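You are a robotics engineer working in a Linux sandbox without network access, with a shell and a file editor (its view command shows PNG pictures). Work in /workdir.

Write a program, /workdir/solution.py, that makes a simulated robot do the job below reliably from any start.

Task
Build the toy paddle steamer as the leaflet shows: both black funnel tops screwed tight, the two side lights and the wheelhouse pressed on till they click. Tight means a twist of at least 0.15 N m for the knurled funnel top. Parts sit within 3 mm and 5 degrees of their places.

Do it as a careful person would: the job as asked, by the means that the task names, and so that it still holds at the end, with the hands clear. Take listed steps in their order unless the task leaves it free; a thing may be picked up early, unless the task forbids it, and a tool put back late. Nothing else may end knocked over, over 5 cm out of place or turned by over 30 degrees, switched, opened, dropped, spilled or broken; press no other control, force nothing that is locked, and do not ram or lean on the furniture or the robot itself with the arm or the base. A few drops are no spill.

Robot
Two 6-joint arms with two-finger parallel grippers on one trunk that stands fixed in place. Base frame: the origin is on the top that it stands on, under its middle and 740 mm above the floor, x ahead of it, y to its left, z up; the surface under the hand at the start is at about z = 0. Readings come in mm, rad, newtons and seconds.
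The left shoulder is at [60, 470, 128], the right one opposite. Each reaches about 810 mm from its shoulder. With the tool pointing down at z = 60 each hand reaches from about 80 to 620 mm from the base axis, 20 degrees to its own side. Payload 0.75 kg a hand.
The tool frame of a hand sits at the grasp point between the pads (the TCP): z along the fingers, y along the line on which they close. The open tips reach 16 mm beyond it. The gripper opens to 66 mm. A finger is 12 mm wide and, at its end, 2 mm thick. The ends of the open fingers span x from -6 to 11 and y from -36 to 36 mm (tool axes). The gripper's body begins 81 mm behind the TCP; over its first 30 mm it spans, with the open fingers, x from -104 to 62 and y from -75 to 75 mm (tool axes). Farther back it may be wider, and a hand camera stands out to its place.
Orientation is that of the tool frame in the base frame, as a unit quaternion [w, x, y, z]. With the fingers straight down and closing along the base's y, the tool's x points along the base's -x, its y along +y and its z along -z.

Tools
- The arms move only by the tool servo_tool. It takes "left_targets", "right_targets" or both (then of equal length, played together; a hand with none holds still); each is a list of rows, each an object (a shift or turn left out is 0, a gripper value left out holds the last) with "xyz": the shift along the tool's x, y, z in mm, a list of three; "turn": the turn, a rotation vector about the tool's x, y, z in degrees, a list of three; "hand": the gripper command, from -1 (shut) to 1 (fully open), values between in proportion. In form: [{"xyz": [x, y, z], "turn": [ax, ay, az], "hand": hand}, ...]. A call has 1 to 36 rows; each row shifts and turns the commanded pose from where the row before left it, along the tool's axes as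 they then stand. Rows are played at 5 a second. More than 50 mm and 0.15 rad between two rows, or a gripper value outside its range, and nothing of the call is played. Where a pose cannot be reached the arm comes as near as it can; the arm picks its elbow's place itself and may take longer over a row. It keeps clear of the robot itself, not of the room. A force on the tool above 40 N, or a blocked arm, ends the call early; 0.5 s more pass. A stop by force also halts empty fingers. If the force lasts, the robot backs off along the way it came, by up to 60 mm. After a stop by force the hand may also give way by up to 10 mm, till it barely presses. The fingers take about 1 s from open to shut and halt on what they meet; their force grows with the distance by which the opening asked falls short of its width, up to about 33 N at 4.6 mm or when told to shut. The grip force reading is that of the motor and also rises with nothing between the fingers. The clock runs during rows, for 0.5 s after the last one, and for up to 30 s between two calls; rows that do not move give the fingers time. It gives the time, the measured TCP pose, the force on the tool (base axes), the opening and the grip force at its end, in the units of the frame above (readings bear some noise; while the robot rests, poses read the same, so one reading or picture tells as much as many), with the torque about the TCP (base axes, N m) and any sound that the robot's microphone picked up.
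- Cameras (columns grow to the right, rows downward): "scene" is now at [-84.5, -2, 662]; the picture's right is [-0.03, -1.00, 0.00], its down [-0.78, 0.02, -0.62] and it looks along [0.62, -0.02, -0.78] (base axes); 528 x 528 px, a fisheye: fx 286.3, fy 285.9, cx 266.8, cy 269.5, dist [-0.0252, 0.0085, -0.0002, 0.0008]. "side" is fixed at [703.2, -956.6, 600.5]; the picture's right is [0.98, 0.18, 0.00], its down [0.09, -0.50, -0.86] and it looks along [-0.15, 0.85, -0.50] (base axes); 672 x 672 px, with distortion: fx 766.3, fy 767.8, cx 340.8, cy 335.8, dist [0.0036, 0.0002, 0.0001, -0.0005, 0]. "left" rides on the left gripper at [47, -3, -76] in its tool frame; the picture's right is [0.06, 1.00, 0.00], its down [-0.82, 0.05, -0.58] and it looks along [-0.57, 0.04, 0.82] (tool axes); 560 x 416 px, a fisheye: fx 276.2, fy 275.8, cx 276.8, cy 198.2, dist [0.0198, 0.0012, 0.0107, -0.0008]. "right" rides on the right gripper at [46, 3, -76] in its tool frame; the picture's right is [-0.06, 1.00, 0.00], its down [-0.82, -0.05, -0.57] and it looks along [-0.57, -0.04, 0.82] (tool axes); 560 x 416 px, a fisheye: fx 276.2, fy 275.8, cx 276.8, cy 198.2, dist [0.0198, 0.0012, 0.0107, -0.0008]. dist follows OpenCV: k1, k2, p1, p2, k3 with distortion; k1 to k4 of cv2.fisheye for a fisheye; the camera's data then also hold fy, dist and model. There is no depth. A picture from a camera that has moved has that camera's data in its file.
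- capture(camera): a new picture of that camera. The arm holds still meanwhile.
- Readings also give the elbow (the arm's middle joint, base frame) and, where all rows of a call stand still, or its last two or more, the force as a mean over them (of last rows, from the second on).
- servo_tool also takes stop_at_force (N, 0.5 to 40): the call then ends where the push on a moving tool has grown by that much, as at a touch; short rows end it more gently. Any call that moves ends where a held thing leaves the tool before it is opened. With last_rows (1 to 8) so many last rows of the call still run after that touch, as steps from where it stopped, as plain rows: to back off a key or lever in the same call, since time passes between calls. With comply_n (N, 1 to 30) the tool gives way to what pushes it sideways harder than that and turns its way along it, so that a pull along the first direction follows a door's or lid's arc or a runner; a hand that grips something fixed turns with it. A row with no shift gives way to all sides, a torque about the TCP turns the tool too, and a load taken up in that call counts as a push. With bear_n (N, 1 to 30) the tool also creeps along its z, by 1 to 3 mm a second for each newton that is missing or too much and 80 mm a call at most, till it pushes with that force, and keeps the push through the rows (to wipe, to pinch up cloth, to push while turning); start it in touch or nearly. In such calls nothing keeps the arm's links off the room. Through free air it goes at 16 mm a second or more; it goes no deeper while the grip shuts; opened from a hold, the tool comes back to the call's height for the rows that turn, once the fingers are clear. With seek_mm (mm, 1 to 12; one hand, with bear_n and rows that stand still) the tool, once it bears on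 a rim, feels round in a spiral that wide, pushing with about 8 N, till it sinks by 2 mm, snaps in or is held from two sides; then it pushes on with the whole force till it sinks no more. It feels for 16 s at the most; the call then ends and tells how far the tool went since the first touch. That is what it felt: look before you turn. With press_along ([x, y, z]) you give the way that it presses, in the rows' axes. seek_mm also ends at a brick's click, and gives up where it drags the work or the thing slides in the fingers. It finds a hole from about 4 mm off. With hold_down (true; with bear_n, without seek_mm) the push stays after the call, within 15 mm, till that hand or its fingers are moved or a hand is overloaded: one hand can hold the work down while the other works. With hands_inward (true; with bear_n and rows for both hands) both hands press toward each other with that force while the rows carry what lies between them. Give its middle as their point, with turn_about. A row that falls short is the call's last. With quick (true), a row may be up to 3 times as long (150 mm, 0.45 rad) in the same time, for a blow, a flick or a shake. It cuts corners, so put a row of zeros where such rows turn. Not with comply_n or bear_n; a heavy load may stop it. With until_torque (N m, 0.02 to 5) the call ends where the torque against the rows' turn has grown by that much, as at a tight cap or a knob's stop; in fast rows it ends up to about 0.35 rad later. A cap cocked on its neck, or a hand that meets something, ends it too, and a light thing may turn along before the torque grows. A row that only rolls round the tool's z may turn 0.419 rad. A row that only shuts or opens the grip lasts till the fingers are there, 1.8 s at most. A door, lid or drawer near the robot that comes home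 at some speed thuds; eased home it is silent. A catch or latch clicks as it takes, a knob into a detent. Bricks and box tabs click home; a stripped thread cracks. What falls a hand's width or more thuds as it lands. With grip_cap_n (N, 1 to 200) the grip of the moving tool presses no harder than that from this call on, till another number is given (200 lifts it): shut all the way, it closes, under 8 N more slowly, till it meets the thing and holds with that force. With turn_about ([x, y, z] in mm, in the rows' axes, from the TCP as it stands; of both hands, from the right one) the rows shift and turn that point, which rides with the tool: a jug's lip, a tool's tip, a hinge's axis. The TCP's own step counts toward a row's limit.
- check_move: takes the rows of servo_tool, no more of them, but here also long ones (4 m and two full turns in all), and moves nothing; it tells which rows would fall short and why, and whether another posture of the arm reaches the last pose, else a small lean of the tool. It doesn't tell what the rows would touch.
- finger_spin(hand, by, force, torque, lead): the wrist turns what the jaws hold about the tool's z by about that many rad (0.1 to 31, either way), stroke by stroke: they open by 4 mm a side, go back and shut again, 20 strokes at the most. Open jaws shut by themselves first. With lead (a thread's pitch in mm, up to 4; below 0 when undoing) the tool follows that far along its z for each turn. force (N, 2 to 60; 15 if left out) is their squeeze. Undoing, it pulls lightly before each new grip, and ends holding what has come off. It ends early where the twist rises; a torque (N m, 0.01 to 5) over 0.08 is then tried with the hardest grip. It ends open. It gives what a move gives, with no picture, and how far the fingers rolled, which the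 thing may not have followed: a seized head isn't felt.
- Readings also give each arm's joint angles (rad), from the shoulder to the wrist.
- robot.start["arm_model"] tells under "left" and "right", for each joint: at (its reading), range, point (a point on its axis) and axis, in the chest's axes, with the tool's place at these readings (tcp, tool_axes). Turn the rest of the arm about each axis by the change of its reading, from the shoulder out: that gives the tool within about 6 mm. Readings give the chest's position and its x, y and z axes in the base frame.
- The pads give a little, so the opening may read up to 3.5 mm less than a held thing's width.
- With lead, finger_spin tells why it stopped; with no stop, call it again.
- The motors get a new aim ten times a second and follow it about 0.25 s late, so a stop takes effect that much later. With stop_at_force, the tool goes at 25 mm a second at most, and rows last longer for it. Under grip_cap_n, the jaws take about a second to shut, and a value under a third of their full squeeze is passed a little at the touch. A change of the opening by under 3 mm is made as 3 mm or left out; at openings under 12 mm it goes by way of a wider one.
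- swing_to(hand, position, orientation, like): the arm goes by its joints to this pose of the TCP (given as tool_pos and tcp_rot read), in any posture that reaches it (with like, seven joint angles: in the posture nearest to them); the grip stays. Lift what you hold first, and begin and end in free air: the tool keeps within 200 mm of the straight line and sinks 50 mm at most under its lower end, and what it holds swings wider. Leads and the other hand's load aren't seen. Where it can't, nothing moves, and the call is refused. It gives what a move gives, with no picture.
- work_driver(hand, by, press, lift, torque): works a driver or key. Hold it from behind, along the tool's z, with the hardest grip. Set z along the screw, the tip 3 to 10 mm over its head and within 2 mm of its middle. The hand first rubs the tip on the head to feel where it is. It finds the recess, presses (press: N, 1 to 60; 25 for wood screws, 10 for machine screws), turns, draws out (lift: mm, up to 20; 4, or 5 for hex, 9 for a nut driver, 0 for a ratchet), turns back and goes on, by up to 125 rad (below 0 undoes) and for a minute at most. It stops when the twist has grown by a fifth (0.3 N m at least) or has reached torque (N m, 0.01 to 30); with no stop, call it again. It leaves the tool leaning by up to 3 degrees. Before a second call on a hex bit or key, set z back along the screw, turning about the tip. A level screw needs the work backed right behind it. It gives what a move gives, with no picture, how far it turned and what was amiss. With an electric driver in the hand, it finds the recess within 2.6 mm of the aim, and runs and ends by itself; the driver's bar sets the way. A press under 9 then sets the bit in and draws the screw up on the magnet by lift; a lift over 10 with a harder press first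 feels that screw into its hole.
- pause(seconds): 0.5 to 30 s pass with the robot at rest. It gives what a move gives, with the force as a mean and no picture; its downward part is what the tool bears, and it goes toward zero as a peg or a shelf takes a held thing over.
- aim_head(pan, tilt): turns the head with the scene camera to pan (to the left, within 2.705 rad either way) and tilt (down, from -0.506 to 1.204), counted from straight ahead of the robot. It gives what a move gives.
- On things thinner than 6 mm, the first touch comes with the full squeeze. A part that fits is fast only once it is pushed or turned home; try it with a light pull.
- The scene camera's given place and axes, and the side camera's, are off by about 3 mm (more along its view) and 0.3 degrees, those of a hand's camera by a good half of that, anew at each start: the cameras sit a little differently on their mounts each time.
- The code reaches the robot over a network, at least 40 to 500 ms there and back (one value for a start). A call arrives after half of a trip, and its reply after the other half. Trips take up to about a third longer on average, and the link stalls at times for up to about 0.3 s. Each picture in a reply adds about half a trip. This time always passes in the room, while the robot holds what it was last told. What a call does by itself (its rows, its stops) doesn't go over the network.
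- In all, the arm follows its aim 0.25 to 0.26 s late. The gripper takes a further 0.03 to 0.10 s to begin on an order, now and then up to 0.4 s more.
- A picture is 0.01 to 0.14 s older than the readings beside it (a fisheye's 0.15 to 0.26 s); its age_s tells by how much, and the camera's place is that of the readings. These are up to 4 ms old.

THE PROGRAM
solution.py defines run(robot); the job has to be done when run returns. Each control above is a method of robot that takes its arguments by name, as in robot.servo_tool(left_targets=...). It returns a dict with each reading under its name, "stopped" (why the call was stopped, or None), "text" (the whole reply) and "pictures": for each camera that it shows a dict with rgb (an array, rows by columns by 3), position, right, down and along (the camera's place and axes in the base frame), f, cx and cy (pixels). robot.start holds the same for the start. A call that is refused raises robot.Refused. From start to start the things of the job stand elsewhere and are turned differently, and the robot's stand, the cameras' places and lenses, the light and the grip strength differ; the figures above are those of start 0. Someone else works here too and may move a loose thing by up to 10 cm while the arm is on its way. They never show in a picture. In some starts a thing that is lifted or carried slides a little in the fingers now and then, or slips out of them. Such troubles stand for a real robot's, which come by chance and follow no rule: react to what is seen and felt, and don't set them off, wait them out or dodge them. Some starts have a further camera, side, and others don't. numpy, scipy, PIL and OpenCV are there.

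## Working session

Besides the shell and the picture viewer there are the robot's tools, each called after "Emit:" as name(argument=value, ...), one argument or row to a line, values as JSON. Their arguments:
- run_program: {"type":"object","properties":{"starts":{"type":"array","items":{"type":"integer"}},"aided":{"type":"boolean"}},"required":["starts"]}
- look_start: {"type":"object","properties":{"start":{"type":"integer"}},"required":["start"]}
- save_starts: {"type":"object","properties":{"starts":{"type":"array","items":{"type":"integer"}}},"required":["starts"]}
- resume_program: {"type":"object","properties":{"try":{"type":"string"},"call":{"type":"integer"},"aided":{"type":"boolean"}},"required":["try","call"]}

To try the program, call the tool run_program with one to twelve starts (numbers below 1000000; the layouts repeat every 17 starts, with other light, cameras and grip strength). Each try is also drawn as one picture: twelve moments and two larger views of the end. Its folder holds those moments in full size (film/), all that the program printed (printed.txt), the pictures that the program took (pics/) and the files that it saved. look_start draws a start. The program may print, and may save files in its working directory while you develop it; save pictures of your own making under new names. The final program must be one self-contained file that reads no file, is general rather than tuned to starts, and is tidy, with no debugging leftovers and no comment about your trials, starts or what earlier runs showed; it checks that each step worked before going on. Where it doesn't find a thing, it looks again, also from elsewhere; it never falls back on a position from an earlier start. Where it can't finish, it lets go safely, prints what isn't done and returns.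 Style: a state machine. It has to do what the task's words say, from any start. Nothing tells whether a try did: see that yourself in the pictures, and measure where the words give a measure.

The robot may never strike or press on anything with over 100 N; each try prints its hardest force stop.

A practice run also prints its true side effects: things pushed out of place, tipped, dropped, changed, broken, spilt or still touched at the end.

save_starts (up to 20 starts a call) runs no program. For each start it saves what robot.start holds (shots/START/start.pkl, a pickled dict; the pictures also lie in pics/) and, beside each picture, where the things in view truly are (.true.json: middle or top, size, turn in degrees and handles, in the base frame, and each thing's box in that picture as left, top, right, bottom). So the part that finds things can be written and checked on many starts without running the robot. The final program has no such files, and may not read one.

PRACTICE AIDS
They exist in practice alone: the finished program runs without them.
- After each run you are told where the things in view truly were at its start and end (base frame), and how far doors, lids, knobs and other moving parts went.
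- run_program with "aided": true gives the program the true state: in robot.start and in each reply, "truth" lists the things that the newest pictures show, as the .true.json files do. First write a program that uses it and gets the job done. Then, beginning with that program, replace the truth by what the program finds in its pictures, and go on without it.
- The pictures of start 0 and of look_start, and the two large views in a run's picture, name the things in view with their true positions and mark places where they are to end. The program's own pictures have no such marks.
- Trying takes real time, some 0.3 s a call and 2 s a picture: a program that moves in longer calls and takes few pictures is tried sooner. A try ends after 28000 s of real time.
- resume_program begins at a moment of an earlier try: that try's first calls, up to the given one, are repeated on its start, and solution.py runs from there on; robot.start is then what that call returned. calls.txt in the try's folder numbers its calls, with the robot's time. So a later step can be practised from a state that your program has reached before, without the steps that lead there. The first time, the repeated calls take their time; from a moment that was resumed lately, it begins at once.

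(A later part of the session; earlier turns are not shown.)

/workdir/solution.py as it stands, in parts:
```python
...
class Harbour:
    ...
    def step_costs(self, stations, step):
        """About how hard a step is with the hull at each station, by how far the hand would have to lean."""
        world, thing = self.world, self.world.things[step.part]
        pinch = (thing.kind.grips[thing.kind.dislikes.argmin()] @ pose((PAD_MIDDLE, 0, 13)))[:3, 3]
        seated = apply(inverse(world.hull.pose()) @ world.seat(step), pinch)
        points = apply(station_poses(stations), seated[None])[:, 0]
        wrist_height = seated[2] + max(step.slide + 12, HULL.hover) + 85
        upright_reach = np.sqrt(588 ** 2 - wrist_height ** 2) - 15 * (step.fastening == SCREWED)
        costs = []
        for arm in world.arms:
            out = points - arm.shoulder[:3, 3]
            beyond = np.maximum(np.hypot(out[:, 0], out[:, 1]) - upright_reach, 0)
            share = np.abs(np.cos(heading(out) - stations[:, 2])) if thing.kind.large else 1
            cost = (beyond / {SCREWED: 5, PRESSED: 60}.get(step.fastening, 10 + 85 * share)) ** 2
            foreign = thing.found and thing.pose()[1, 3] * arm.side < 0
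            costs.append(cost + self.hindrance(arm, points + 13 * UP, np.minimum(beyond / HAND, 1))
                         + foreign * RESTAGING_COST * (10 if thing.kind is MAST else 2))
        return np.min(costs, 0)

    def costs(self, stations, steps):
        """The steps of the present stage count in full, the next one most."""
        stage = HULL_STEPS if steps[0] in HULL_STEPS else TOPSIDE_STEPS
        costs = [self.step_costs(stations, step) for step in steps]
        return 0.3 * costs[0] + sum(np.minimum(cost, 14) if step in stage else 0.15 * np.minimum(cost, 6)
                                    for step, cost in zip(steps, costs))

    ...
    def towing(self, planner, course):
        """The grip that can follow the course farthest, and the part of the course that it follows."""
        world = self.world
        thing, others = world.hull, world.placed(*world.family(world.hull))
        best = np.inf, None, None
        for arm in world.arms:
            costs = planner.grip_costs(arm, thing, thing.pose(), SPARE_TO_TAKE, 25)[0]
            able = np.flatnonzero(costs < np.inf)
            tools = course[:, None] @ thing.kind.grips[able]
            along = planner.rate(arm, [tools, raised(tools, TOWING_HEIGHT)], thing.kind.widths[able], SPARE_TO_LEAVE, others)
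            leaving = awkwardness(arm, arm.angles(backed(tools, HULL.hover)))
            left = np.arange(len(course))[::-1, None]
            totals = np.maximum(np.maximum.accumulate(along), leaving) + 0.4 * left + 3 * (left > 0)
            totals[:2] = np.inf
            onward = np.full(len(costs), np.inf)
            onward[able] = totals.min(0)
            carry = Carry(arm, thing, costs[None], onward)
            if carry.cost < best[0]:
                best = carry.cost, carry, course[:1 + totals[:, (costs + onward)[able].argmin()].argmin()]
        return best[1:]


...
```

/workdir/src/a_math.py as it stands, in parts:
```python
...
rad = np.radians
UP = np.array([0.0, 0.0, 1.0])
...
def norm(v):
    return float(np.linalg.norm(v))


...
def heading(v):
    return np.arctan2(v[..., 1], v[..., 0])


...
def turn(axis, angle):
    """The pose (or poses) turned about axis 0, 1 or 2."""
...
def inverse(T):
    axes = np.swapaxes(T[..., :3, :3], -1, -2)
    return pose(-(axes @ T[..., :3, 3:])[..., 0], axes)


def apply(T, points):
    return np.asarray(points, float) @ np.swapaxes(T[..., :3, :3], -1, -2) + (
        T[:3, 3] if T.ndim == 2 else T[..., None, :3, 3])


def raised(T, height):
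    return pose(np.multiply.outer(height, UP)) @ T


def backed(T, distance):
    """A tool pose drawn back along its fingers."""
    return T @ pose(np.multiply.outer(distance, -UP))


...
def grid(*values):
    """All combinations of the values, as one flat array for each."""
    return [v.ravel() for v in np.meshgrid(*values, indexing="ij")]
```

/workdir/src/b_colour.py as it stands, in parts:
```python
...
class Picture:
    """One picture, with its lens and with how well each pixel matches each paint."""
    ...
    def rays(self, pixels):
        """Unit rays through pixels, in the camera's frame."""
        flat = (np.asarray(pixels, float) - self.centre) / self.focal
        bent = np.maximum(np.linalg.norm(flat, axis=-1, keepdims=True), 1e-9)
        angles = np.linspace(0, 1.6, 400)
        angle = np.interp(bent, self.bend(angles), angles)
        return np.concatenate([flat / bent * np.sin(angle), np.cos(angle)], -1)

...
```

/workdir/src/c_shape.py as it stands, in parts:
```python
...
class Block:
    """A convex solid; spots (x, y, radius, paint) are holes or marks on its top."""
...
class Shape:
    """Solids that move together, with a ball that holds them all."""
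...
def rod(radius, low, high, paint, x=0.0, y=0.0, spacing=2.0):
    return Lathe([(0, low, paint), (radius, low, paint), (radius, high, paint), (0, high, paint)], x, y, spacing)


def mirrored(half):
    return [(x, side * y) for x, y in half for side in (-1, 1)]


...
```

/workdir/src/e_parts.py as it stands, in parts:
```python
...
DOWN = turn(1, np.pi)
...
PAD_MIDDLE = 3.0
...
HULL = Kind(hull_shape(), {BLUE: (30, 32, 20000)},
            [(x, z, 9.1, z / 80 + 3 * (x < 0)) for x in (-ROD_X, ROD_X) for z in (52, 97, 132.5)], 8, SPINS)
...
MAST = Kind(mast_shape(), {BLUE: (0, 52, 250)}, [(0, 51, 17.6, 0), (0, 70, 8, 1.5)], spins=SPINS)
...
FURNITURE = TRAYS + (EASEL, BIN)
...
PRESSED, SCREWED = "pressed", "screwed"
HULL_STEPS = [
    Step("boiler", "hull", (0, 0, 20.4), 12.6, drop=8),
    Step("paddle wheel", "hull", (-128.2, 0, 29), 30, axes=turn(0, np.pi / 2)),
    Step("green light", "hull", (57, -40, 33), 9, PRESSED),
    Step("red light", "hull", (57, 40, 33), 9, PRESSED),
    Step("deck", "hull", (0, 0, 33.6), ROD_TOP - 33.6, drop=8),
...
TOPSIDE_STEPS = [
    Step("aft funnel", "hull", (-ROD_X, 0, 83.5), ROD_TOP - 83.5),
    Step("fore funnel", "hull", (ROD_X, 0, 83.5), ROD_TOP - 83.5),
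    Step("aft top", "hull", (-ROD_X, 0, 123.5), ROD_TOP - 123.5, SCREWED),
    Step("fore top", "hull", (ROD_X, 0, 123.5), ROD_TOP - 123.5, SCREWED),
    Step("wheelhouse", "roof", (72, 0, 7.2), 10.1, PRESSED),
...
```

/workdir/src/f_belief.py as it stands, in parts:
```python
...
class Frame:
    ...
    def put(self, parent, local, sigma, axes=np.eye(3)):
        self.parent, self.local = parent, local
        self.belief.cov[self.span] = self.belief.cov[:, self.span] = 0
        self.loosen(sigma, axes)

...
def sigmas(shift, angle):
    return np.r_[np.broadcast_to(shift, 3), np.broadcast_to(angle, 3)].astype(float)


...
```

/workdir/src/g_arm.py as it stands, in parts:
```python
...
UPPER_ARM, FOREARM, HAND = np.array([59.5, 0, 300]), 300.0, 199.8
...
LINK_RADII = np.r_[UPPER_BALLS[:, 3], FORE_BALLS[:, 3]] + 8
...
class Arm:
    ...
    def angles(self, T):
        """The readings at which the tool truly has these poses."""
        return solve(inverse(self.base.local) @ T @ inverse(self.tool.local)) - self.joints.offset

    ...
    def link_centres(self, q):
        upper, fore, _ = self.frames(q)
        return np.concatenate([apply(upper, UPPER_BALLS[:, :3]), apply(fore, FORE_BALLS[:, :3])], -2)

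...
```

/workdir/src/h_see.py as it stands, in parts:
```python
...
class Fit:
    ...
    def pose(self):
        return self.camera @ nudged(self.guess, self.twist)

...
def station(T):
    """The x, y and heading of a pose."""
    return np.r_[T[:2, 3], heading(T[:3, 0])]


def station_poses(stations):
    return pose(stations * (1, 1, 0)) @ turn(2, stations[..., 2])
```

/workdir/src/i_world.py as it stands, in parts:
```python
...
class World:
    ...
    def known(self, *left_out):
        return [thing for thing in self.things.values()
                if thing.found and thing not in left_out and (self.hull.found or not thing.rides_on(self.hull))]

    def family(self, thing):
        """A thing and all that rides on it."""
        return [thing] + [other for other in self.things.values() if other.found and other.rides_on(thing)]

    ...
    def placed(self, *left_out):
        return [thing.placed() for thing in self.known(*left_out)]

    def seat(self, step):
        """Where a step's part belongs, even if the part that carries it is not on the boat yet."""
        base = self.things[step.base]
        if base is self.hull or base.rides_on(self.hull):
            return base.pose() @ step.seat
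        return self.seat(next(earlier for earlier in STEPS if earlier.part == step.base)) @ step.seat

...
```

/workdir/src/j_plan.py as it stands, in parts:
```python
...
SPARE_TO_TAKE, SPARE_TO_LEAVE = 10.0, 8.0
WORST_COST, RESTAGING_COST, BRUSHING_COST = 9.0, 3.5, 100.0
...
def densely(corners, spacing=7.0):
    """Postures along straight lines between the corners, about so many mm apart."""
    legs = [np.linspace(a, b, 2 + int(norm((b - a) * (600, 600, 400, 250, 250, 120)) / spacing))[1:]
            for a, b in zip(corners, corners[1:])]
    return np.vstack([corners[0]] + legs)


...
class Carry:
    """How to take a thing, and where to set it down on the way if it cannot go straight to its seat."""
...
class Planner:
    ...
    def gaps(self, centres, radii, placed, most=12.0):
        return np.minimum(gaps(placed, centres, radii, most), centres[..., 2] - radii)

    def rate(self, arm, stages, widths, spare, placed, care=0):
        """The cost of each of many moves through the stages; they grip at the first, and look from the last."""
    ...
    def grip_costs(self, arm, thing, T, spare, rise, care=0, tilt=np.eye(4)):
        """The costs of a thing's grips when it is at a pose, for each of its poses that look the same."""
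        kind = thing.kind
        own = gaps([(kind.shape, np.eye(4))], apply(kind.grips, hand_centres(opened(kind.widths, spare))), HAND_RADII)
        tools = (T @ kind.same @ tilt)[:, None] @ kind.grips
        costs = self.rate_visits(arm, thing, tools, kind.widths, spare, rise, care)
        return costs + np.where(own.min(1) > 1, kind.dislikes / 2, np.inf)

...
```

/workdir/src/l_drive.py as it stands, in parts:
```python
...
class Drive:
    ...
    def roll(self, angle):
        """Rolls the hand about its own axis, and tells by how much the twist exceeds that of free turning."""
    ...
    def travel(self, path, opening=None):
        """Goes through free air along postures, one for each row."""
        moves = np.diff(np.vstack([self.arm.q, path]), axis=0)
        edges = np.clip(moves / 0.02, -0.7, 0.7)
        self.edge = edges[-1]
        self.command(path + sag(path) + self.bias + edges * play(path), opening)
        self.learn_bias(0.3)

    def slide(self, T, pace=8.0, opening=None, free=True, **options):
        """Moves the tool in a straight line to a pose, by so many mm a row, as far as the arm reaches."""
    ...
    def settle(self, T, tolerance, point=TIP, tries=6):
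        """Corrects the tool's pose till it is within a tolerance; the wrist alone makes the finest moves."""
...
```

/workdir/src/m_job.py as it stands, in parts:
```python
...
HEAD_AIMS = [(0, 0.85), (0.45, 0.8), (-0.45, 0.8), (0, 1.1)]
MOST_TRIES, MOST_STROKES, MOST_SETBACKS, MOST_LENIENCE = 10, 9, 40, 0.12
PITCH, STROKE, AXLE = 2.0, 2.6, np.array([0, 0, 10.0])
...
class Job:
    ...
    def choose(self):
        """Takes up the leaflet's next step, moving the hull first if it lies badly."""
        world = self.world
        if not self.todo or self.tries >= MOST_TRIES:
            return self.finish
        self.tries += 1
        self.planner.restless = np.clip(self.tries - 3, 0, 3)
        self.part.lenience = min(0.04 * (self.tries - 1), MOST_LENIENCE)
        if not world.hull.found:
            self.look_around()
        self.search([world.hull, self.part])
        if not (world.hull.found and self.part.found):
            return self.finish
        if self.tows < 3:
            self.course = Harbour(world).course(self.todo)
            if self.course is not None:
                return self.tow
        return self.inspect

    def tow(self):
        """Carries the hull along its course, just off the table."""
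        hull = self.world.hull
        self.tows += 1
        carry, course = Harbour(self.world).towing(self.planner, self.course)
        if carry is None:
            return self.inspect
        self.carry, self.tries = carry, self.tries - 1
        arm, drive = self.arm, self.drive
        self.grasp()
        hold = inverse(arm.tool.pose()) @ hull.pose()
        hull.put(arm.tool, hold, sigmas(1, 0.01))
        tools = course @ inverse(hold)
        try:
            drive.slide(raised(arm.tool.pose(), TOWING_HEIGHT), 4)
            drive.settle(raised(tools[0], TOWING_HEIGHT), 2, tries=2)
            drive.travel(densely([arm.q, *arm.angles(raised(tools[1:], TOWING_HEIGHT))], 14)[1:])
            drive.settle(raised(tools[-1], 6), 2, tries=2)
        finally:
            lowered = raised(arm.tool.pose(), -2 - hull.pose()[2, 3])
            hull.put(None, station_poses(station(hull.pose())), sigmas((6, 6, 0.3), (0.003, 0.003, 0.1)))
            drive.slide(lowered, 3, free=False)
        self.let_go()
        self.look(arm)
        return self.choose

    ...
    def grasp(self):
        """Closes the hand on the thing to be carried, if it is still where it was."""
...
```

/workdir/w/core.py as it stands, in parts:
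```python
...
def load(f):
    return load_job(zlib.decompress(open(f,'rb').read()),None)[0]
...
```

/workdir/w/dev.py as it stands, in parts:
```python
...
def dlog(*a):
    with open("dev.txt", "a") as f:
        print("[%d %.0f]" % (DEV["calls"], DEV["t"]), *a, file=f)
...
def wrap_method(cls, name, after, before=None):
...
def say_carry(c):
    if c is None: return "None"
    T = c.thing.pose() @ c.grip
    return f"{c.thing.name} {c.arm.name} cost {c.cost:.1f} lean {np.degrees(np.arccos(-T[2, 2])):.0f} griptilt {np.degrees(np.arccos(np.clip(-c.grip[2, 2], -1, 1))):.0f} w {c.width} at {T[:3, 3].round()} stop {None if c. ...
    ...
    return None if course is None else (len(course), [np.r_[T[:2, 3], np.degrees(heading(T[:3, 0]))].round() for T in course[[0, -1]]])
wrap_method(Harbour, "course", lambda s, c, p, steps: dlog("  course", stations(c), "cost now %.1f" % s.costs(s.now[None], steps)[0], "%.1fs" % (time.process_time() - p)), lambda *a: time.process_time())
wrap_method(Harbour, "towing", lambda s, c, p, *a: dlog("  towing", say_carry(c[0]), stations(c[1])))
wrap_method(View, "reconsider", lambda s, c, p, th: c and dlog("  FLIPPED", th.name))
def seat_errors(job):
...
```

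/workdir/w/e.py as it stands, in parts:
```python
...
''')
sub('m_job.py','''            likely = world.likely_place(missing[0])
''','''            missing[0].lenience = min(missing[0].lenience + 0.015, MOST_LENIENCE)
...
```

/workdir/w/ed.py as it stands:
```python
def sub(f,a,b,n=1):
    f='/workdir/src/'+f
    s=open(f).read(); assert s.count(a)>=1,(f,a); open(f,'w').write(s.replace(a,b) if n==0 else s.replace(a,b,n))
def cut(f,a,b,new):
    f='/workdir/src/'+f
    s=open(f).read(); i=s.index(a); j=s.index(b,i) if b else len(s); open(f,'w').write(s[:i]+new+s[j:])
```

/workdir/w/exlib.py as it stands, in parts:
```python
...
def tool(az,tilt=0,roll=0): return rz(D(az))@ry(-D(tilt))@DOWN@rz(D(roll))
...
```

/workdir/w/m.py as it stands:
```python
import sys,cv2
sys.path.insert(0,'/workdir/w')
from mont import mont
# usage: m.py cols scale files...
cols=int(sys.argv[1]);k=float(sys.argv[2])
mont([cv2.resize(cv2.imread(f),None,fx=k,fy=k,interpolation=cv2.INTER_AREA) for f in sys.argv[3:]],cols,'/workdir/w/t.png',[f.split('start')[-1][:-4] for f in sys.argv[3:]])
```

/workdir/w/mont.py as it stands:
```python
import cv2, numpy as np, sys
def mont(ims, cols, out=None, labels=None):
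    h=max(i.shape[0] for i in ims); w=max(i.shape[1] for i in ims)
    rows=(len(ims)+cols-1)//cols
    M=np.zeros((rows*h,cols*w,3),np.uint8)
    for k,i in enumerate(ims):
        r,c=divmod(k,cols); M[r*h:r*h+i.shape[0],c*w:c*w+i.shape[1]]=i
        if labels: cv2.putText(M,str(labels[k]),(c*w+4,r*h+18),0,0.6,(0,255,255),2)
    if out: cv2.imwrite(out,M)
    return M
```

View /workdir/w/t.png

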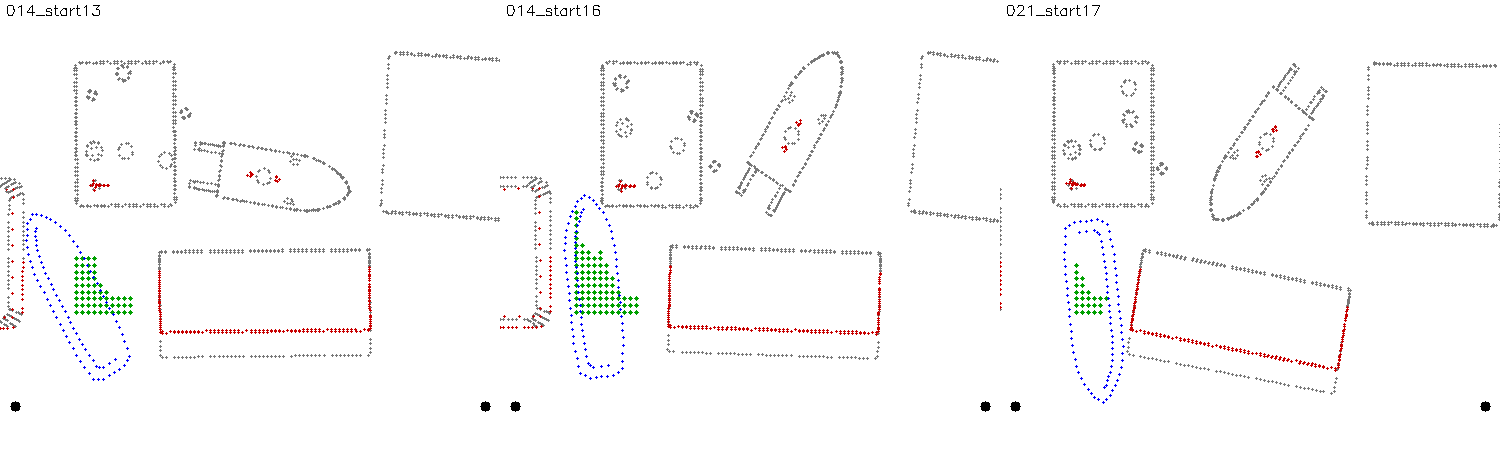

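```bash
cd /workdir/w; cat > ../src/k_harbour.py <<'E'


# ---------------------------------------------------------------------------
# Where the hull should lie for the arms to work on it, and how to move it there
# ---------------------------------------------------------------------------

STATION_SPACING = np.array([12, 12, rad(6)])
TOWING_ERROR, LEAST_ROOM = 6.0, 4.0

# The hull is carried just off the table, or at a higher cost over the trays; with each
# height go the levels at which its way has to be free.
LOW, HIGH = 16.0, 55.0
MOVING_COSTS = {LOW: 2.5, HIGH: 8.0}
LEVELS = {LOW: (3, 16, 30), HIGH: (47, 62, 77, 92, 130, 180)}


def footprint():
    half = np.array([(-153, 0), (-153, 24), (-143, 42), (-88, 50), (80, 50), (117, 43), (140, 33), (165, 16), (175, 0)])
    side = np.vstack([np.linspace(a, b, 2 + int(norm(b - a) / 14)) for a, b in zip(half, half[1:])])
    outline = np.unique(mirrored(side), axis=0)
    return np.pad(np.vstack([outline, outline[::2] * (0.88, 0.6)]), ((0, 0), (0, 1)))


FOOTPRINT = footprint()


class Harbour:
    """The free space round the hull."""

    def __init__(self, world):
        self.world = world
        self.now = station(world.hull.pose())
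        self.others = world.placed(*world.family(world.hull))
        xs, ys = np.arange(0.0, 900, 3), np.arange(-750.0, 751, 3)
        self.free = {height: gaps(self.others, np.stack(grid(xs, ys, levels), -1), 0).reshape(len(xs), len(ys), -1).min(2)
                     for height, levels in LEVELS.items()}

    def room(self, stations, height=LOW):
        free, rooms = self.free[height], []
        for part in np.array_split(stations, 1 + len(stations) // 5000):
            cells = np.rint((apply(station_poses(part), FOOTPRINT)[..., :2] + (0, 750)) / 3).astype(int)
            cells = np.clip(cells, 0, np.subtract(free.shape, 1))
            rooms.append(free[cells[..., 0], cells[..., 1]].min(-1))
        return np.concatenate(rooms)

    def hindrance(self, arm, points, leans, margins, sweep):
        """How much the furniture is in the way of an arm that reaches for each point, and of its hand's sweep."""
        _, first, back = np.unique(points[:, :2] // 20 @ (1000, 1), return_index=True, return_inverse=True)
        points, leans = points[first], leans[first]
        tools = pose(points) @ turn(2, heading(points - arm.shoulder[:3, 3])) @ turn(1, -leans) @ DOWN
        centres = np.concatenate([arm.link_centres(arm.angles(tools)), backed(tools, 110)[:, None, :3, 3]], 1)
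        furniture = [thing.placed() for thing in self.world.known() if thing.kind in FURNITURE]
        gap = gaps(furniture, centres, np.r_[LINK_RADII, sweep]).min(1)
        return np.clip(4 - (gap[back] - margins) / 3, 0, 14)

    def step_costs(self, stations, step):
        """About how hard a step is with the hull at each station, by how far the hand would have to lean."""
        world, thing, screwed = self.world, self.world.things[step.part], step.fastening == SCREWED
        pinch = (thing.kind.grips[thing.kind.dislikes.argmin()] @ pose((PAD_MIDDLE, 0, 13)))[:3, 3]
        seated = apply(inverse(world.hull.pose()) @ world.seat(step), pinch)
        points = apply(station_poses(stations), seated[None])[:, 0]
        wrist_height = seated[2] + max(step.slide + 12, HULL.hover) + 85
        upright_reach = np.sqrt(588 ** 2 - wrist_height ** 2) - 15 * screwed
        costs, margins = [], TOWING_ERROR * (stations != self.now).any(1)
        for arm in world.arms:
            out = points - arm.shoulder[:3, 3]
            beyond = np.maximum(np.hypot(out[:, 0], out[:, 1]) + margins - upright_reach, 0)
            share = np.abs(np.cos(heading(out) - stations[:, 2])) if thing.kind.large else 1
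            cost = (beyond / {SCREWED: 5, PRESSED: 60}.get(step.fastening, 10 + 85 * share)) ** 2
            cost += self.hindrance(arm, points + 13 * UP, np.minimum(beyond / HAND, 1), margins, 125 if screwed else 80)
            foreign = thing.found and thing.pose()[1, 3] * arm.side < 0
            costs.append(cost + foreign * RESTAGING_COST * (10 if thing.kind is MAST else 2))
        return np.min(costs, 0)

    def costs(self, stations, steps):
        """The steps of the present stage count in full, the next one most."""
        stage = HULL_STEPS if steps[0] in HULL_STEPS else TOPSIDE_STEPS
        costs = [self.step_costs(stations, step) for step in steps]
        return 0.3 * costs[0] + sum(np.minimum(cost, 14) if step in stage else 0.15 * np.minimum(cost, 6)
                                    for step, cost in zip(steps, costs))

    def plan(self, planner, steps):
        """A grip on the hull and the poses to take it through, if a station is much better for the steps."""
        present = self.costs(self.now[None], steps)[0]
        courses = [self.course(steps, height) for height, cost in MOVING_COSTS.items() if cost < present]
        for cost, course, height in sorted(courses, key=lambda option: option[0]):
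            carry, course = self.towing(planner, course, height) if cost < present else (None, None)
            if carry:
                return carry, raised(station_poses(course), height)
        return None, None

    def course(self, steps, height):
        """The cost of the best station that the hull can get to at a height, the stations on its way, and the height."""
        spans = [np.arange(round((low - at) / spacing), round((high - at) / spacing) + 1) for at, spacing, low, high
                 in zip(self.now, STATION_SPACING, (min(250, self.now[0]), min(-360, self.now[1])),
                        (max(620, self.now[0]), max(360, self.now[1])))]
        cells = np.stack(grid(*spans, np.arange(60)), -1)
        stations = self.now + cells * STATION_SPACING
        room = self.room(stations, height)
        away = np.linalg.norm(np.c_[cells[:, :2], (cells[:, 2] + 30) % 60 - 30], axis=1)
        start = away.argmin()
        passable = room > np.minimum(LEAST_ROOM, room[start] - 1 + 2 * away)
        numbers = np.where(passable, np.arange(len(cells)), -1).reshape(len(spans[0]), len(spans[1]), 60)
        numbers = np.pad(numbers, ((1, 1), (1, 1), (0, 0)), constant_values=-1)
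        toll = 1 + tightness(room)
        edges = []
        for move in np.stack(grid(*[(-1, 0, 1)] * 3), -1)[:13]:
            others = np.roll(numbers, move, (0, 1, 2))
            a, b = (v[(numbers >= 0) & (others >= 0)] for v in (numbers, others))
            edges.append((norm(move * STATION_SPACING * (1, 1, 150)) * (toll[a] + toll[b]) / 2, a, b))
        lengths, a, b = map(np.concatenate, zip(*edges))
        graph = coo_matrix((lengths, (a, b)), shape=(len(cells), len(cells)))
        ways, before = dijkstra(graph, directed=False, indices=start, return_predecessors=True)
        berths = self.room(stations)
        ends = np.flatnonzero((ways < np.inf) & (away >= 2) & (berths > LEAST_ROOM))
        if not ends.size:
            return np.inf, None, height
        costs = self.costs(stations[ends], steps) + ways[ends] / 500 + tightness(berths[ends]) / 3
        route = [ends[costs.argmin()]]
        while route[-1] != start:
            route.append(before[route[-1]])
        course = stations[route[::-1]]
        course[:, 2] = np.unwrap(course[:, 2])
        for _ in range(6):
            smooth = (course[:-2] + 2 * course[1:-1] + course[2:]) / 4
            better = self.room(smooth, height) >= np.minimum(self.room(course[1:-1], height), 12)
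            course[1:-1][better] = smooth[better]
        return costs.min() + MOVING_COSTS[height], course, height

    def towing(self, planner, course, height):
        """The grip that can follow the course farthest, and the part of the course that it follows."""
        hull, best = self.world.hull, (BRUSHING_COST, None, None)
        left = np.arange(len(course))[::-1, None]
        berths = (self.room(course) > LEAST_ROOM) & (np.arange(len(course)) >= 2)
        for arm in self.world.arms:
            costs = planner.grip_costs(arm, hull, hull.pose(), SPARE_TO_TAKE, max(25, height))[0]
            able = np.flatnonzero(costs < BRUSHING_COST)
            tools, widths = station_poses(course)[:, None] @ HULL.grips[able], HULL.widths[able]
            along = planner.rate(arm, [raised(tools, height)], widths, SPARE_TO_LEAVE, self.others)
            leaving = planner.rate(arm, [tools, backed(tools, HULL.hover)], widths, SPARE_TO_LEAVE, self.others)
            totals = np.maximum(np.maximum.accumulate(along), leaving) + 0.4 * left + 3 * (left > 0)
            totals[~berths] = np.inf
            onward = np.full(len(costs), np.inf)
            onward[able] = totals.min(0)
            carry = Carry(arm, hull, costs[None], onward)
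            if carry.cost < best[0]:
                best = carry.cost, carry, course[:1 + totals[:, (costs + onward)[able].argmin()].argmin()]
        return best[1:]


def tightness(room):
    return (np.maximum(16 - room, 0) / 4) ** 2
E
python - <<'E'
from ed import *
sub('m_job.py','''            self.course = Harbour(world).course(self.todo)
            if self.course is not None:
''','''            self.carry, self.course = Harbour(world).plan(self.planner, self.todo)
            if self.carry:
''')
cut('m_job.py','        """Carries the hull along its course','        finally:','''        """Carries the hull along its course."""
        arm, drive, hull = self.arm, self.drive, self.world.hull
        self.tows, self.tries = self.tows + 1, self.tries - 1
        self.grasp()
        hold = inverse(arm.tool.pose()) @ hull.pose()
        hull.put(arm.tool, hold, sigmas(1, 0.01))
        tools, height = self.course @ inverse(hold), self.course[0, 2, 3]
        try:
            drive.slide(raised(arm.tool.pose(), height), 4)
            drive.settle(tools[0], 2, tries=2)
            drive.travel(densely([arm.q, *arm.angles(tools[1:])], 14)[1:])
            drive.settle(raised(tools[-1], min(height, 30) - height), 2, tries=2 * (height > 30))
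            drive.settle(raised(tools[-1], 6 - height), 2, tries=2)
''')
s=open('dev.py').read()
a=s.index('wrap_method(Harbour, "course"');b=s.index('wrap_method(View, "reconsider"')
s=s[:a]+'''def ends(c): return None if c is None else (len(c), [(v * (1, 1, 57.3)).round() for v in c[[0, -1]]])
wrap_method(Harbour, "course", lambda s, c, p, steps, h: c[0] < s.costs(s.now[None], steps)[0] and dlog("  course", h, ends(c[1]), "cost %.1f now %.1f" % (c[0], s.costs(s.now[None], steps)[0]), "%.1fs" % (time.process_time() - p)), lambda *a: time.process_time())
wrap_method(Harbour, "towing", lambda s, c, p, *a: dlog("  towing", say_carry(c[0]), ends(c[1])))
'''+s[b:]
open('dev.py','w').write(s)
E
(timeout 570 python fake.py 014_start13 021_start17 -v > f1.txt 2>&1 &  timeout 570 python fake.py 014_start16 011_start4 -v > f2.txt 2>&1; wait); for f in f1 f2; do grep "course\|towing\|looks\|Error\|File" $f.txt | cut -c1-230 | sed 's/array//g'; echo; done
```

```text
  course 16.0 (25, [([474., -27., -99.]), ([ 486., -123.,   45.])]) cost 24.8 now 52.1 1.1s
  course 55.0 (25, [([474., -27., -99.]), ([ 486., -123.,   45.])]) cost 30.2 now 52.1 1.1s
  towing hull right cost 9.1 lean 30 griptilt 30 w 9.1 at [468. -55. 105.] stop None (17, [([474., -27., -99.]), ([522., -75.,  -3.])])
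  course 16.0 (10, [([522., -76.,  -3.]), ([ 486., -124.,   45.])]) cost 24.7 now 32.1 1.2s
  course 55.0 (9, [([522., -76.,  -3.]), ([ 486., -124.,   45.])]) cost 30.1 now 32.1 1.1s
  towing hull right cost 2.4 lean 30 griptilt 30 w 9.1 at [549. -77. 105.] stop None (10, [([522., -76.,  -3.]), ([ 486., -124.,   45.])])
  course 16.0 (14, [([ 487., -124.,   45.]), ([451.,  -4., 117.])]) cost 35.4 now 65.9 1.0s
  course 55.0 (43, [([ 487., -124.,   45.]), ([247., 356., 153.])]) cost 10.5 now 65.9 1.1s
  towing hull right cost 17.5 lean 20 griptilt 20 w 9.1 at [ 507. -104.  106.] stop None (11, [([ 487., -124.,   45.]), ([397.,  -4.,  90.])])
  course 55.0 (32, [([396.,  -4.,  90.]), ([252., 356., 156.])]) cost 10.4 now 35.4 1.1s
  towing hull left cost 1.4 lean 10 griptilt 10 w 9.1 at [397.  23. 105.] stop None (32, [([396.,  -4.,  90.]), ([252., 356., 156.])])
014_start13 t 916 looks 123 cpu 117 T T boiR2 padR1 s s greR2 s redL9 decR3 cabR2 rooR1 T T afuL1 ffuL1 atoL1 ftoL1 wheL1 saiL1 capL2 lifL4 masL1 {('life ring', 'take', 'small tray'): np.float64(-1.3)}
  course 16.0 (14, [([537., -33., 143.]), ([381., -21.,  83.])]) cost 16.9 now 67.5 1.1s
  course 55.0 (14, [([537., -33., 143.]), ([381., -21.,  83.])]) cost 22.4 now 67.5 1.2s
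  towing hull right cost 1.8 lean 20 griptilt 20 w 9.1 at [514. -16.  61.] stop None (14, [([537., -33., 143.]), ([381., -21.,  83.])])
  course 16.0 (17, [([380., -21.,  83.]), ([512.,  99., 179.])]) cost 35.1 now 43.2 1.1s
  course 55.0 (41, [([380., -21.,  83.]), ([248., 363., 179.])]) cost 17.1 now 43.2 1.1s
  towing hull left cost 1.7 lean 10 griptilt 10 w 9.1 at [384.   5. 105.] stop None (41, [([380., -21.,  83.]), ([248., 363., 179.])])
  course 16.0 (7, [([248., 363., 179.]), ([248., 363., 143.])]) cost 2.7 now 4.3 1.0s
  towing hull left cost 2.1 lean 0 griptilt 0 w 9.1 at [223. 363. 140.] stop None (7, [([248., 363., 179.]), ([248., 363., 143.])])
021_start17 t 874 looks 121 cpu 101 T boiR2 padR1 s greL3 s redL1 decR3 cabR1 rooR1 T afuL1 ffuL1 atoL1 T s ftoL1 wheL1 saiL1 capL2 lifL2 masL1 

  course 16.0 (9, [([548., -83., -31.]), ([ 488., -179.,  -49.])]) cost 24.9 now 52.1 1.1s
  course 55.0 (9, [([548., -83., -31.]), ([ 488., -179.,  -49.])]) cost 30.4 now 52.1 1.1s
  towing hull right cost 1.8 lean 20 griptilt 20 w 9.1 at [572. -98.  61.] stop None (9, [([548., -83., -31.]), ([ 488., -179.,  -49.])])
  course 16.0 (28, [([ 488., -180.,  -49.]), ([ 512.,  -24., -212.])]) cost 42.6 now 78.4 1.0s
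  course 55.0 (77, [([ 488., -180.,  -49.]), ([ 260.,  324., -176.])]) cost 11.6 now 78.4 1.0s
  towing hull right cost 32.3 lean 20 griptilt 20 w 9.1 at [ 506. -201.  106.] stop None (9, [([ 488., -180.,  -49.]), ([559., -84., -97.])])
  course 16.0 (20, [([559., -83., -97.]), ([ 511.,  -11., -205.])]) cost 42.6 now 79.1 1.1s
  course 55.0 (64, [([559., -83., -97.]), ([247., 337.,  -7.])]) cost 11.1 now 79.1 1.1s
  towing None None
  towing hull right cost 8.5 lean 30 griptilt 30 w 9.1 at [ 555. -113.  105.] stop None (13, [([559., -83., -97.]), ([ 559.,  -75., -169.])])
  course 16.0 (9, [([ 558.,  -75., -169.]), ([ 498.,  -15., -217.])]) cost 41.5 now 74.8 1.0s
  course 55.0 (58, [([ 558.,  -75., -169.]), ([246., 321.,  -1.])]) cost 11.0 now 74.8 1.0s
  towing hull right cost 26.5 lean 30 griptilt 30 w 9.1 at [529. -81. 105.] stop None (5, [([ 558.,  -75., -169.]), ([ 558.,  -27., -147.])])
  course 16.0 (22, [([ 558.,  -27., -147.]), ([ 426.,  -99., -273.])]) cost 36.7 now 64.9 1.1s
  course 55.0 (57, [([ 558.,  -27., -147.]), ([246., 321.,   3.])]) cost 10.9 now 64.9 1.1s
  towing hull left cost 10.5 lean 50 griptilt 50 w 9.1 at [533. -39. 140.] stop None (55, [([ 558.,  -27., -147.]), ([270., 321.,   3.])])
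014_start16 t 967 looks 125 cpu 125 T boiR2 padR1 s greR4 s redR5 decR2 cabR2 rooR1 T T T s afuL5 T ffuL1 atoL1 ftoL1 wheL1 saiL2 capL2 lifL3 masL1 {('green light', 'take', 'small tray'): np.float64(-0.9), ('life ring', 'insert', 
  course 16.0 (21, [([521., -37., -43.]), ([437.,  -1.,  77.])]) cost 11.5 now 68.6 1.2s
  course 55.0 (21, [([521., -37., -43.]), ([437.,  -1.,  77.])]) cost 17.0 now 68.6 1.2s
  towing hull right cost 4.0 lean 30 griptilt 30 w 9.1 at [499. -18.  61.] stop None (21, [([521., -37., -43.]), ([437.,  -1.,  77.])])
  course 16.0 (6, [([436.,  -0.,  77.]), ([376.,  36.,  83.])]) cost 32.4 now 36.6 1.1s
  course 55.0 (48, [([436.,  -0.,  77.]), ([256., 360., -37.])]) cost 10.5 now 36.6 1.1s
  towing hull left cost 6.2 lean 40 griptilt 40 w 9.1 at [427. -27. 105.] stop None (48, [([436.,  -0.,  77.]), ([256., 360., -37.])])
011_start4 t 841 looks 114 cpu 90 T boiR2 padR1 greL10 s s redL1 decR5 cabR3 rooR2 T afuL1 ffuL1 atoL1 ftoL2 wheL1 saiL1 capL2 lifL2 masL1 {('red light', 'take', 'hull'): np.float64(-0.8), ('red light', 'take', 'small tray'): np.f
```

```bash
cd /workdir/w; ls ../shots/13/pics ../shots/0/pics ../shots/16/pics ../shots/4/pics | tr '\n' ' '; python m.py 3 0.8 ../shots/0/pics/*side.png ../shots/13/pics/*scene.png ../shots/16/pics/*scene.png
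```

```text
../shots/0/pics: 000_left.json 000_left.png 000_left.true.json 000_right.json 000_right.png 000_right.true.json 000_scene.json 000_scene.png 000_scene.true.json 000_side.json 000_side.png 000_side.true.json  ../shots/13/pics: 000_left.json 000_left.png 000_left.true.json 000_right.json 000_right.png 000_right.true.json 000_scene.json 000_scene.png 000_scene.true.json 000_side.json 000_side.png 000_side.true.json  ../shots/16/pics: 000_left.json 000_left.png 000_left.true.json 000_right.json 000_right.png 000_right.true.json 000_scene.json 000_scene.png 000_scene.true.json 000_side.json 000_side.png 000_side.true.json  ../shots/4/pics: 000_left.json 000_left.png 000_left.true.json 000_right.json 000_right.png 000_right.true.json 000_scene.json 000_scene.png 000_scene.true.json 000_side.json 000_side.png 000_side.true.json 
```

View /workdir/w/t.png

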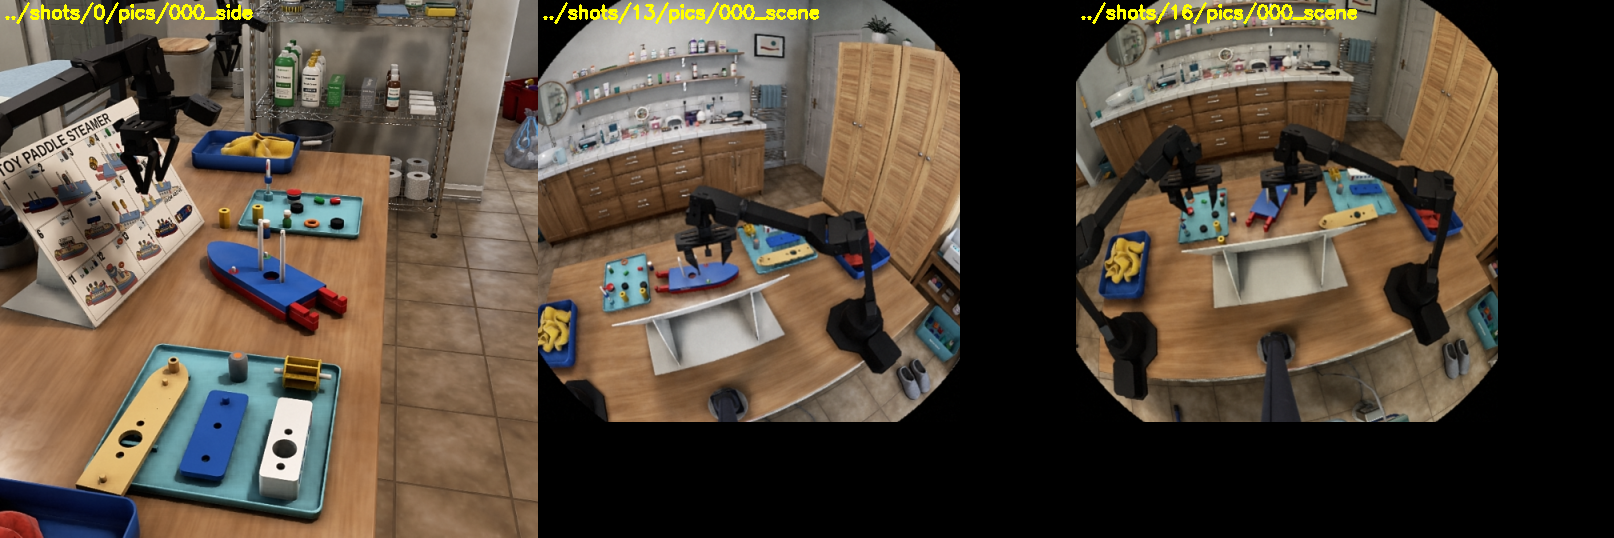

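```bash
cd /workdir/w; cat > t35.py <<'E'
from core import *
st=pickle.load(open('../shots/16/start.pkl','rb'));P=Picture(st['pictures']['scene']);T=P.read_pose
px=(np.array([(1385,291),(1392,272),(1412,263),(1447,274),(1456,296),(1446,316),(1400,317),(1157,321),(1140,312),(1156,345),(1228,306),(1237,300),(1333,290)])-(1076,0))/0.8
r=P.rays(px)@T[:3,:3].T;p=T[:3,3]+r*((8-T[2,3])/r[:,2:]);print(np.c_[p[:,:2],np.hypot(p[:,0]-60,abs(p[:,1])-470)].round())
E
python t35.py
```

```text
[[  88. -369.  105.]
 [ 144. -424.   96.]
 [ 152. -519.  104.]
 [  60. -648.  178.]
 [ -34. -638.  192.]
 [ -81. -554.  164.]
 [ -12. -383.  113.]
 [ 127.  366.  124.]
 [ 162.  437.  107.]
 [  47.  371.  100.]
 [ 156.  119.  364.]
 [ 172.   89.  397.]
 [ 142. -205.  277.]]
```

```bash
cd /workdir/w; python - <<'E'
from ed import *
sub('k_harbour.py','''FOOTPRINT = footprint()
''','''FOOTPRINT = footprint()
ARM_FOOT = Shape(rod(115, -128, 60, UNSEEN, spacing=30))
EASEL_BACK = Shape(Block([(x, y, z) for x, z in ((0, 0), (188, 0), (44, 260)) for y in (-210, 210)], UNSEEN, spacing=30))
''')
sub('k_harbour.py','''        self.free = {height: gaps(self.others, np.stack''','''        placed = self.others + [(EASEL_BACK, world.things["easel"].pose())] + [(ARM_FOOT, arm.shoulder) for arm in world.arms]
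        self.free = {height: gaps(placed, np.stack''')
sub('k_harbour.py','''            beyond = np.maximum(np.hypot(out[:, 0], out[:, 1]) + margins - upright_reach, 0)
''','''            reach = np.hypot(out[:, 0], out[:, 1])
            beyond = np.maximum(reach + margins - upright_reach, 0)
''')
sub('k_harbour.py','''10 + 85 * share)) ** 2
''','''10 + 85 * share)) ** 2
            cost += (np.maximum(290 - reach, 0) / 100) ** 2
''')
sub('k_harbour.py','room = self.room(stations, height)\n        away','room, berths = self.room(stations, height), self.room(stations)\n        away')
sub('k_harbour.py','        berths = self.room(stations)\n','')
sub('k_harbour.py','toll = 1 + tightness(room)','toll = 1 + tightness(room) + (berths < LEAST_ROOM)')
sub('m_job.py','if self.tows < 3:','if self.tows < MOST_TOWS:')
sub('m_job.py','MOST_TRIES, MOST_STROKES, MOST_SETBACKS, MOST_LENIENCE = 10, 9, 40, 0.12','MOST_TRIES, MOST_TOWS, MOST_STROKES, MOST_SETBACKS, MOST_LENIENCE = 10, 4, 9, 40, 0.12')
E
cat > fk.sh <<'E'
#!/bin/bash
# fk.sh runs... : offline rehearsals on two cores
cd /workdir/w; printf '%s\n' "$@" | xargs -P2 -I{} sh -c 'python fake.py {} -v > fk_{}.txt 2>&1'
for r in "$@"; do grep "towing\|looks\|Error\|File\|Not done" fk_$r.txt | sed 's/array//g; s/np.float64//g; s/ griptilt.*stop None//; s/  towing hull//; s/\[ */[/g; s/,  */,/g; s/\.//g' | tr '\n' ';' | cut -c1-900; echo; done
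E
chmod +x fk.sh; ./fk.sh 014_start13 021_start17 014_start16 011_start4 011_start1 011_start2
```

```text
 right cost 91 lean 30 (17,[([474,-27,-99]),([522,-75,-3])]); right cost 24 lean 30 (10,[([522,-76,-3]),([486,-124,45])]); right cost 227 lean 30 (20,[([487,-124,45]),([440,-16,-67])]); left cost 28 lean 30 (41,[([439,-16,-67]),([259,332,17])]);014_start13 t 926 looks 123 cpu 110 T T boiR2 padR1 s s greR2 s redL9 decR3 cabR2 rooR1 T T afuL1 ffuL1 atoL1 ftoL1 wheL1 saiL1 capL2 lifL4 masL1 {('life ring','take','small tray'): (-13)};

 right cost 18 lean 20 (14,[([537,-33,143]),([381,-21,83])]); right cost 242 lean 40 (24,[([380,-21,83]),([457,4,-55])]); left cost 36 lean 20 (43,[([457,5,-55]),([313,365,41])]);021_start17 t 891 looks 121 cpu 95 T boiR2 padR1 s greL3 s redL1 decR3 cabR1 rooR1 T T afuL1 ffuL1 atoL1 s ftoL1 wheL1 saiL1 capL2 lifL2 masL1 {('life ring','insert','deck'): (-05),('life ring','release','deck'): (-05)};

 right cost 18 lean 20 (9,[([548,-83,-31]),([488,-179,-49])]); right cost 283 lean 20 (10,[([488,-180,-49]),([559,-84,-103])]);  towing None None; right cost 78 lean 30 (15,[([559,-83,-103]),([551,-68,-187])]); right cost 269 lean 30 (5,[([550,-67,173]),([565,-31,197])]); right cost 269 lean 40 (3,[([565,-32,-163]),([585,-8,-151])]); left cost 65 lean 50 (52,[([586,-8,-151]),([286,316,17])]);014_start16 t 996 looks 127 cpu 121 T boiR2 padR1 s greR4 s redR5 decR2 cabR2 rooR1 T T T T s afuL5 T ffuL1 atoL1 ftoL1 wheL1 saiL2 capL2 lifL3 masL1 {('green light','take','small tray'): (-09),('life ring','insert','deck'): (-08),('life ring','release','deck'): (-09)};

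 right cost 40 lean 30 (21,[([521,-37,-43]),([437,-1,77])]); left cost 56 lean 40 (43,[([436,-0,77]),([340,336,-79])]);Not done: aft funnel,fore funnel,aft top,fore top,wheelhouse,sailor,captain,life ring,mast;011_start4 t 559 looks 69 cpu 168 T boiR2 padR1 greL10 s s redL1 decR5 cabR3 rooR2 T RAKE RAKE RAKE RAKE RAKE {('red light','take','hull'): (-08),('red light','take','small tray'): (-05)};

 right cost 81 lean 30 (20,[([534,-60,-156]),([497,-33,-270])]); left cost 22 lean 30 (7,[([496,-32,90]),([436,40,54])]); left cost 16 lean 20 (10,[([436,40,53]),([376,-32,89])]); left cost 95 lean 30 (49,[([375,-32,89]),([267,364,29])]);011_start1 t 983 looks 129 cpu 122 T T boiR3 padR1 s greL3 s s redL1 T decR3 cabR1 rooR1 T afuL1 ffuL1 atoL1 s ftoL1 wheL1 saiL1 capL2 lifL2 masL1 ;

 right cost 35 lean 20 (18,[([499,-86,-8]),([379,-110,88])]); left cost 24 lean 30 (18,[([378,-110,88]),([354,94,118])]);Not done: fore funnel,aft top,fore top,wheelhouse,sailor,captain,life ring,mast;011_start2 t 574 looks 73 cpu 165 T boiR2 padR1 s greL2 s redL1 decR3 cabR5 rooR1 T afuL1 RAKE RAKE RAKE RAKE RAKE {('green light','take','small tray'): (-07)};
```

```bash
cd /workdir/w; python - <<'E'
from ed import *
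cut('k_harbour.py','def footprint():','ARM_FOOT','''def footprint():
    """Discs (x, y, radius) that cover the hull from above: points on its outline, and a row down its middle."""
    half = np.array([(-153, 0), (-153, 24), (-143, 42), (-88, 50), (80, 50), (117, 43), (140, 33), (165, 16), (175, 0)])
    side = np.vstack([np.linspace(a, b, 2 + int(norm(b - a) / 14)) for a, b in zip(half, half[1:])])
    middle = [(x, 0, 30) for x in range(-115, 126, 30)]
    return np.vstack([np.pad(np.unique(mirrored(side), axis=0), ((0, 0), (0, 1))), middle])


FOOTPRINT = footprint()
''')
sub('k_harbour.py','''        self.free = {height: gaps(placed, np.stack(grid(xs, ys, levels), -1), 0).reshape(len(xs), len(ys), -1).min(2)
''','''        self.free = {height: gaps(placed, np.stack(grid(xs, ys, levels), -1), 0, 46.0).reshape(len(xs), len(ys), -1).min(2)
''')
sub('k_harbour.py','apply(station_poses(part), FOOTPRINT)','apply(station_poses(part), FOOTPRINT * (1, 1, 0))')
sub('k_harbour.py','rooms.append(free[cells[..., 0], cells[..., 1]].min(-1))','rooms.append((free[cells[..., 0], cells[..., 1]] - FOOTPRINT[:, 2]).min(-1))')
sub('k_harbour.py','(1, 1, 150)','(1, 1, 450)')
E
./fk.sh 014_start13 021_start17 014_start16 011_start4 011_start1 011_start2
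```

```text
 right cost 95 lean 30 (17,[([474,-27,-99]),([522,-75,-3])]); right cost 24 lean 30 (8,[([522,-75,-3]),([498,-123,39])]); right cost 208 lean 20 (12,[([499,-124,39]),([406,-4,98])]); left cost 16 lean 10 (40,[([405,-4,98]),([285,344,206])]);014_start13 t 929 looks 124 cpu 121 T T boiR2 padR1 s s greR3 s redL8 decR3 cabR2 rooR1 T T afuL1 ffuL1 atoL1 ftoL1 wheL1 saiL2 capL2 lifL4 masL1 {('life ring','take','small tray'): (-12)};

 right cost 18 lean 20 (14,[([537,-33,143]),([381,-21,83])]); left cost 19 lean 20 (18,[([380,-21,83]),([512,99,179])]); left cost 22 lean 20 (46,[([511,99,179]),([307,351,305])]);021_start17 t 868 looks 119 cpu 100 T boiR2 padR1 s greL3 s redL1 decR3 cabR1 rooR1 T afuL2 T ffuL1 atoL1 s ftoL1 wheL1 saiL1 capL2 lifL2 masL1 ;

 right cost 18 lean 20 (12,[([548,-83,-31]),([500,-215,-31])]); right cost 73 lean 20 (29,[([500,-216,-32]),([512,-60,136])]); right cost 23 lean 30 (5,[([512,-59,136]),([500,-11,148])]); left cost 70 lean 30 (12,[([499,-11,148]),([415,-83,94])]); right cost 38 lean 10 (5,[([416,-83,94]),([404,-131,88])]);  towing None None;  towing None None;  towing None None;  towing None None;  towing None None;014_start16 t 1063 looks 143 cpu 183 T boiR2 padR1 s greR2 s redR3 decR3 cabR1 rooR1 T T afuL3 ffuL2 T s s atoR1 T s s ftoR1 wheL3 s saiR4 capL1 lifL3 masL1 ;

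 right cost 40 lean 30 (21,[([521,-37,-43]),([437,-1,77])]); left cost 15 lean 10 (7,[([436,-0,77]),([376,36,83])]); left cost 49 lean 40 (51,[([375,35,83]),([339,335,-79])]);011_start4 t 857 looks 115 cpu 99 T boiR2 padR1 greL10 s s redL1 decR5 cabR3 rooR2 T afuL1 T ffuL1 atoL1 ftoL2 wheL1 saiL1 capL2 lifL2 masL1 {('red light','take','hull'): (-08),('red light','take','small tray'): (-05)};

 right cost 81 lean 30 (20,[([534,-60,-156]),([497,-33,-270])]); left cost 22 lean 30 (7,[([496,-32,90]),([436,40,54])]); left cost 16 lean 20 (10,[([436,40,53]),([376,-32,89])]); left cost 18 lean 20 (16,[([375,-32,89]),([519,76,173])]); left cost 77 lean 30 (45,[([519,77,173]),([339,353,281])]);011_start1 t 997 looks 129 cpu 127 T T boiR3 padR1 s greL3 s s redL1 T decR3 cabR1 rooR1 T afuL2 ffuL1 T atoL1 s ftoL1 wheL1 saiL1 capL2 lifL2 masL1 ;

 right cost 35 lean 20 (18,[([499,-86,-8]),([379,-110,88])]); left cost 68 lean 30 (19,[([379,-110,88]),([355,106,112])]);011_start2 t 879 looks 120 cpu 122 T boiR2 padR1 s greL2 s redL1 decR3 cabR5 rooR1 afuL4 ffuL2 T atoL1 RAKE s ftoL2 wheL3 saiL4 capL1 lifL1 masL1 {('green light','take','small tray'): (-07),('fore top','rake','fore top'): (-83)};
```

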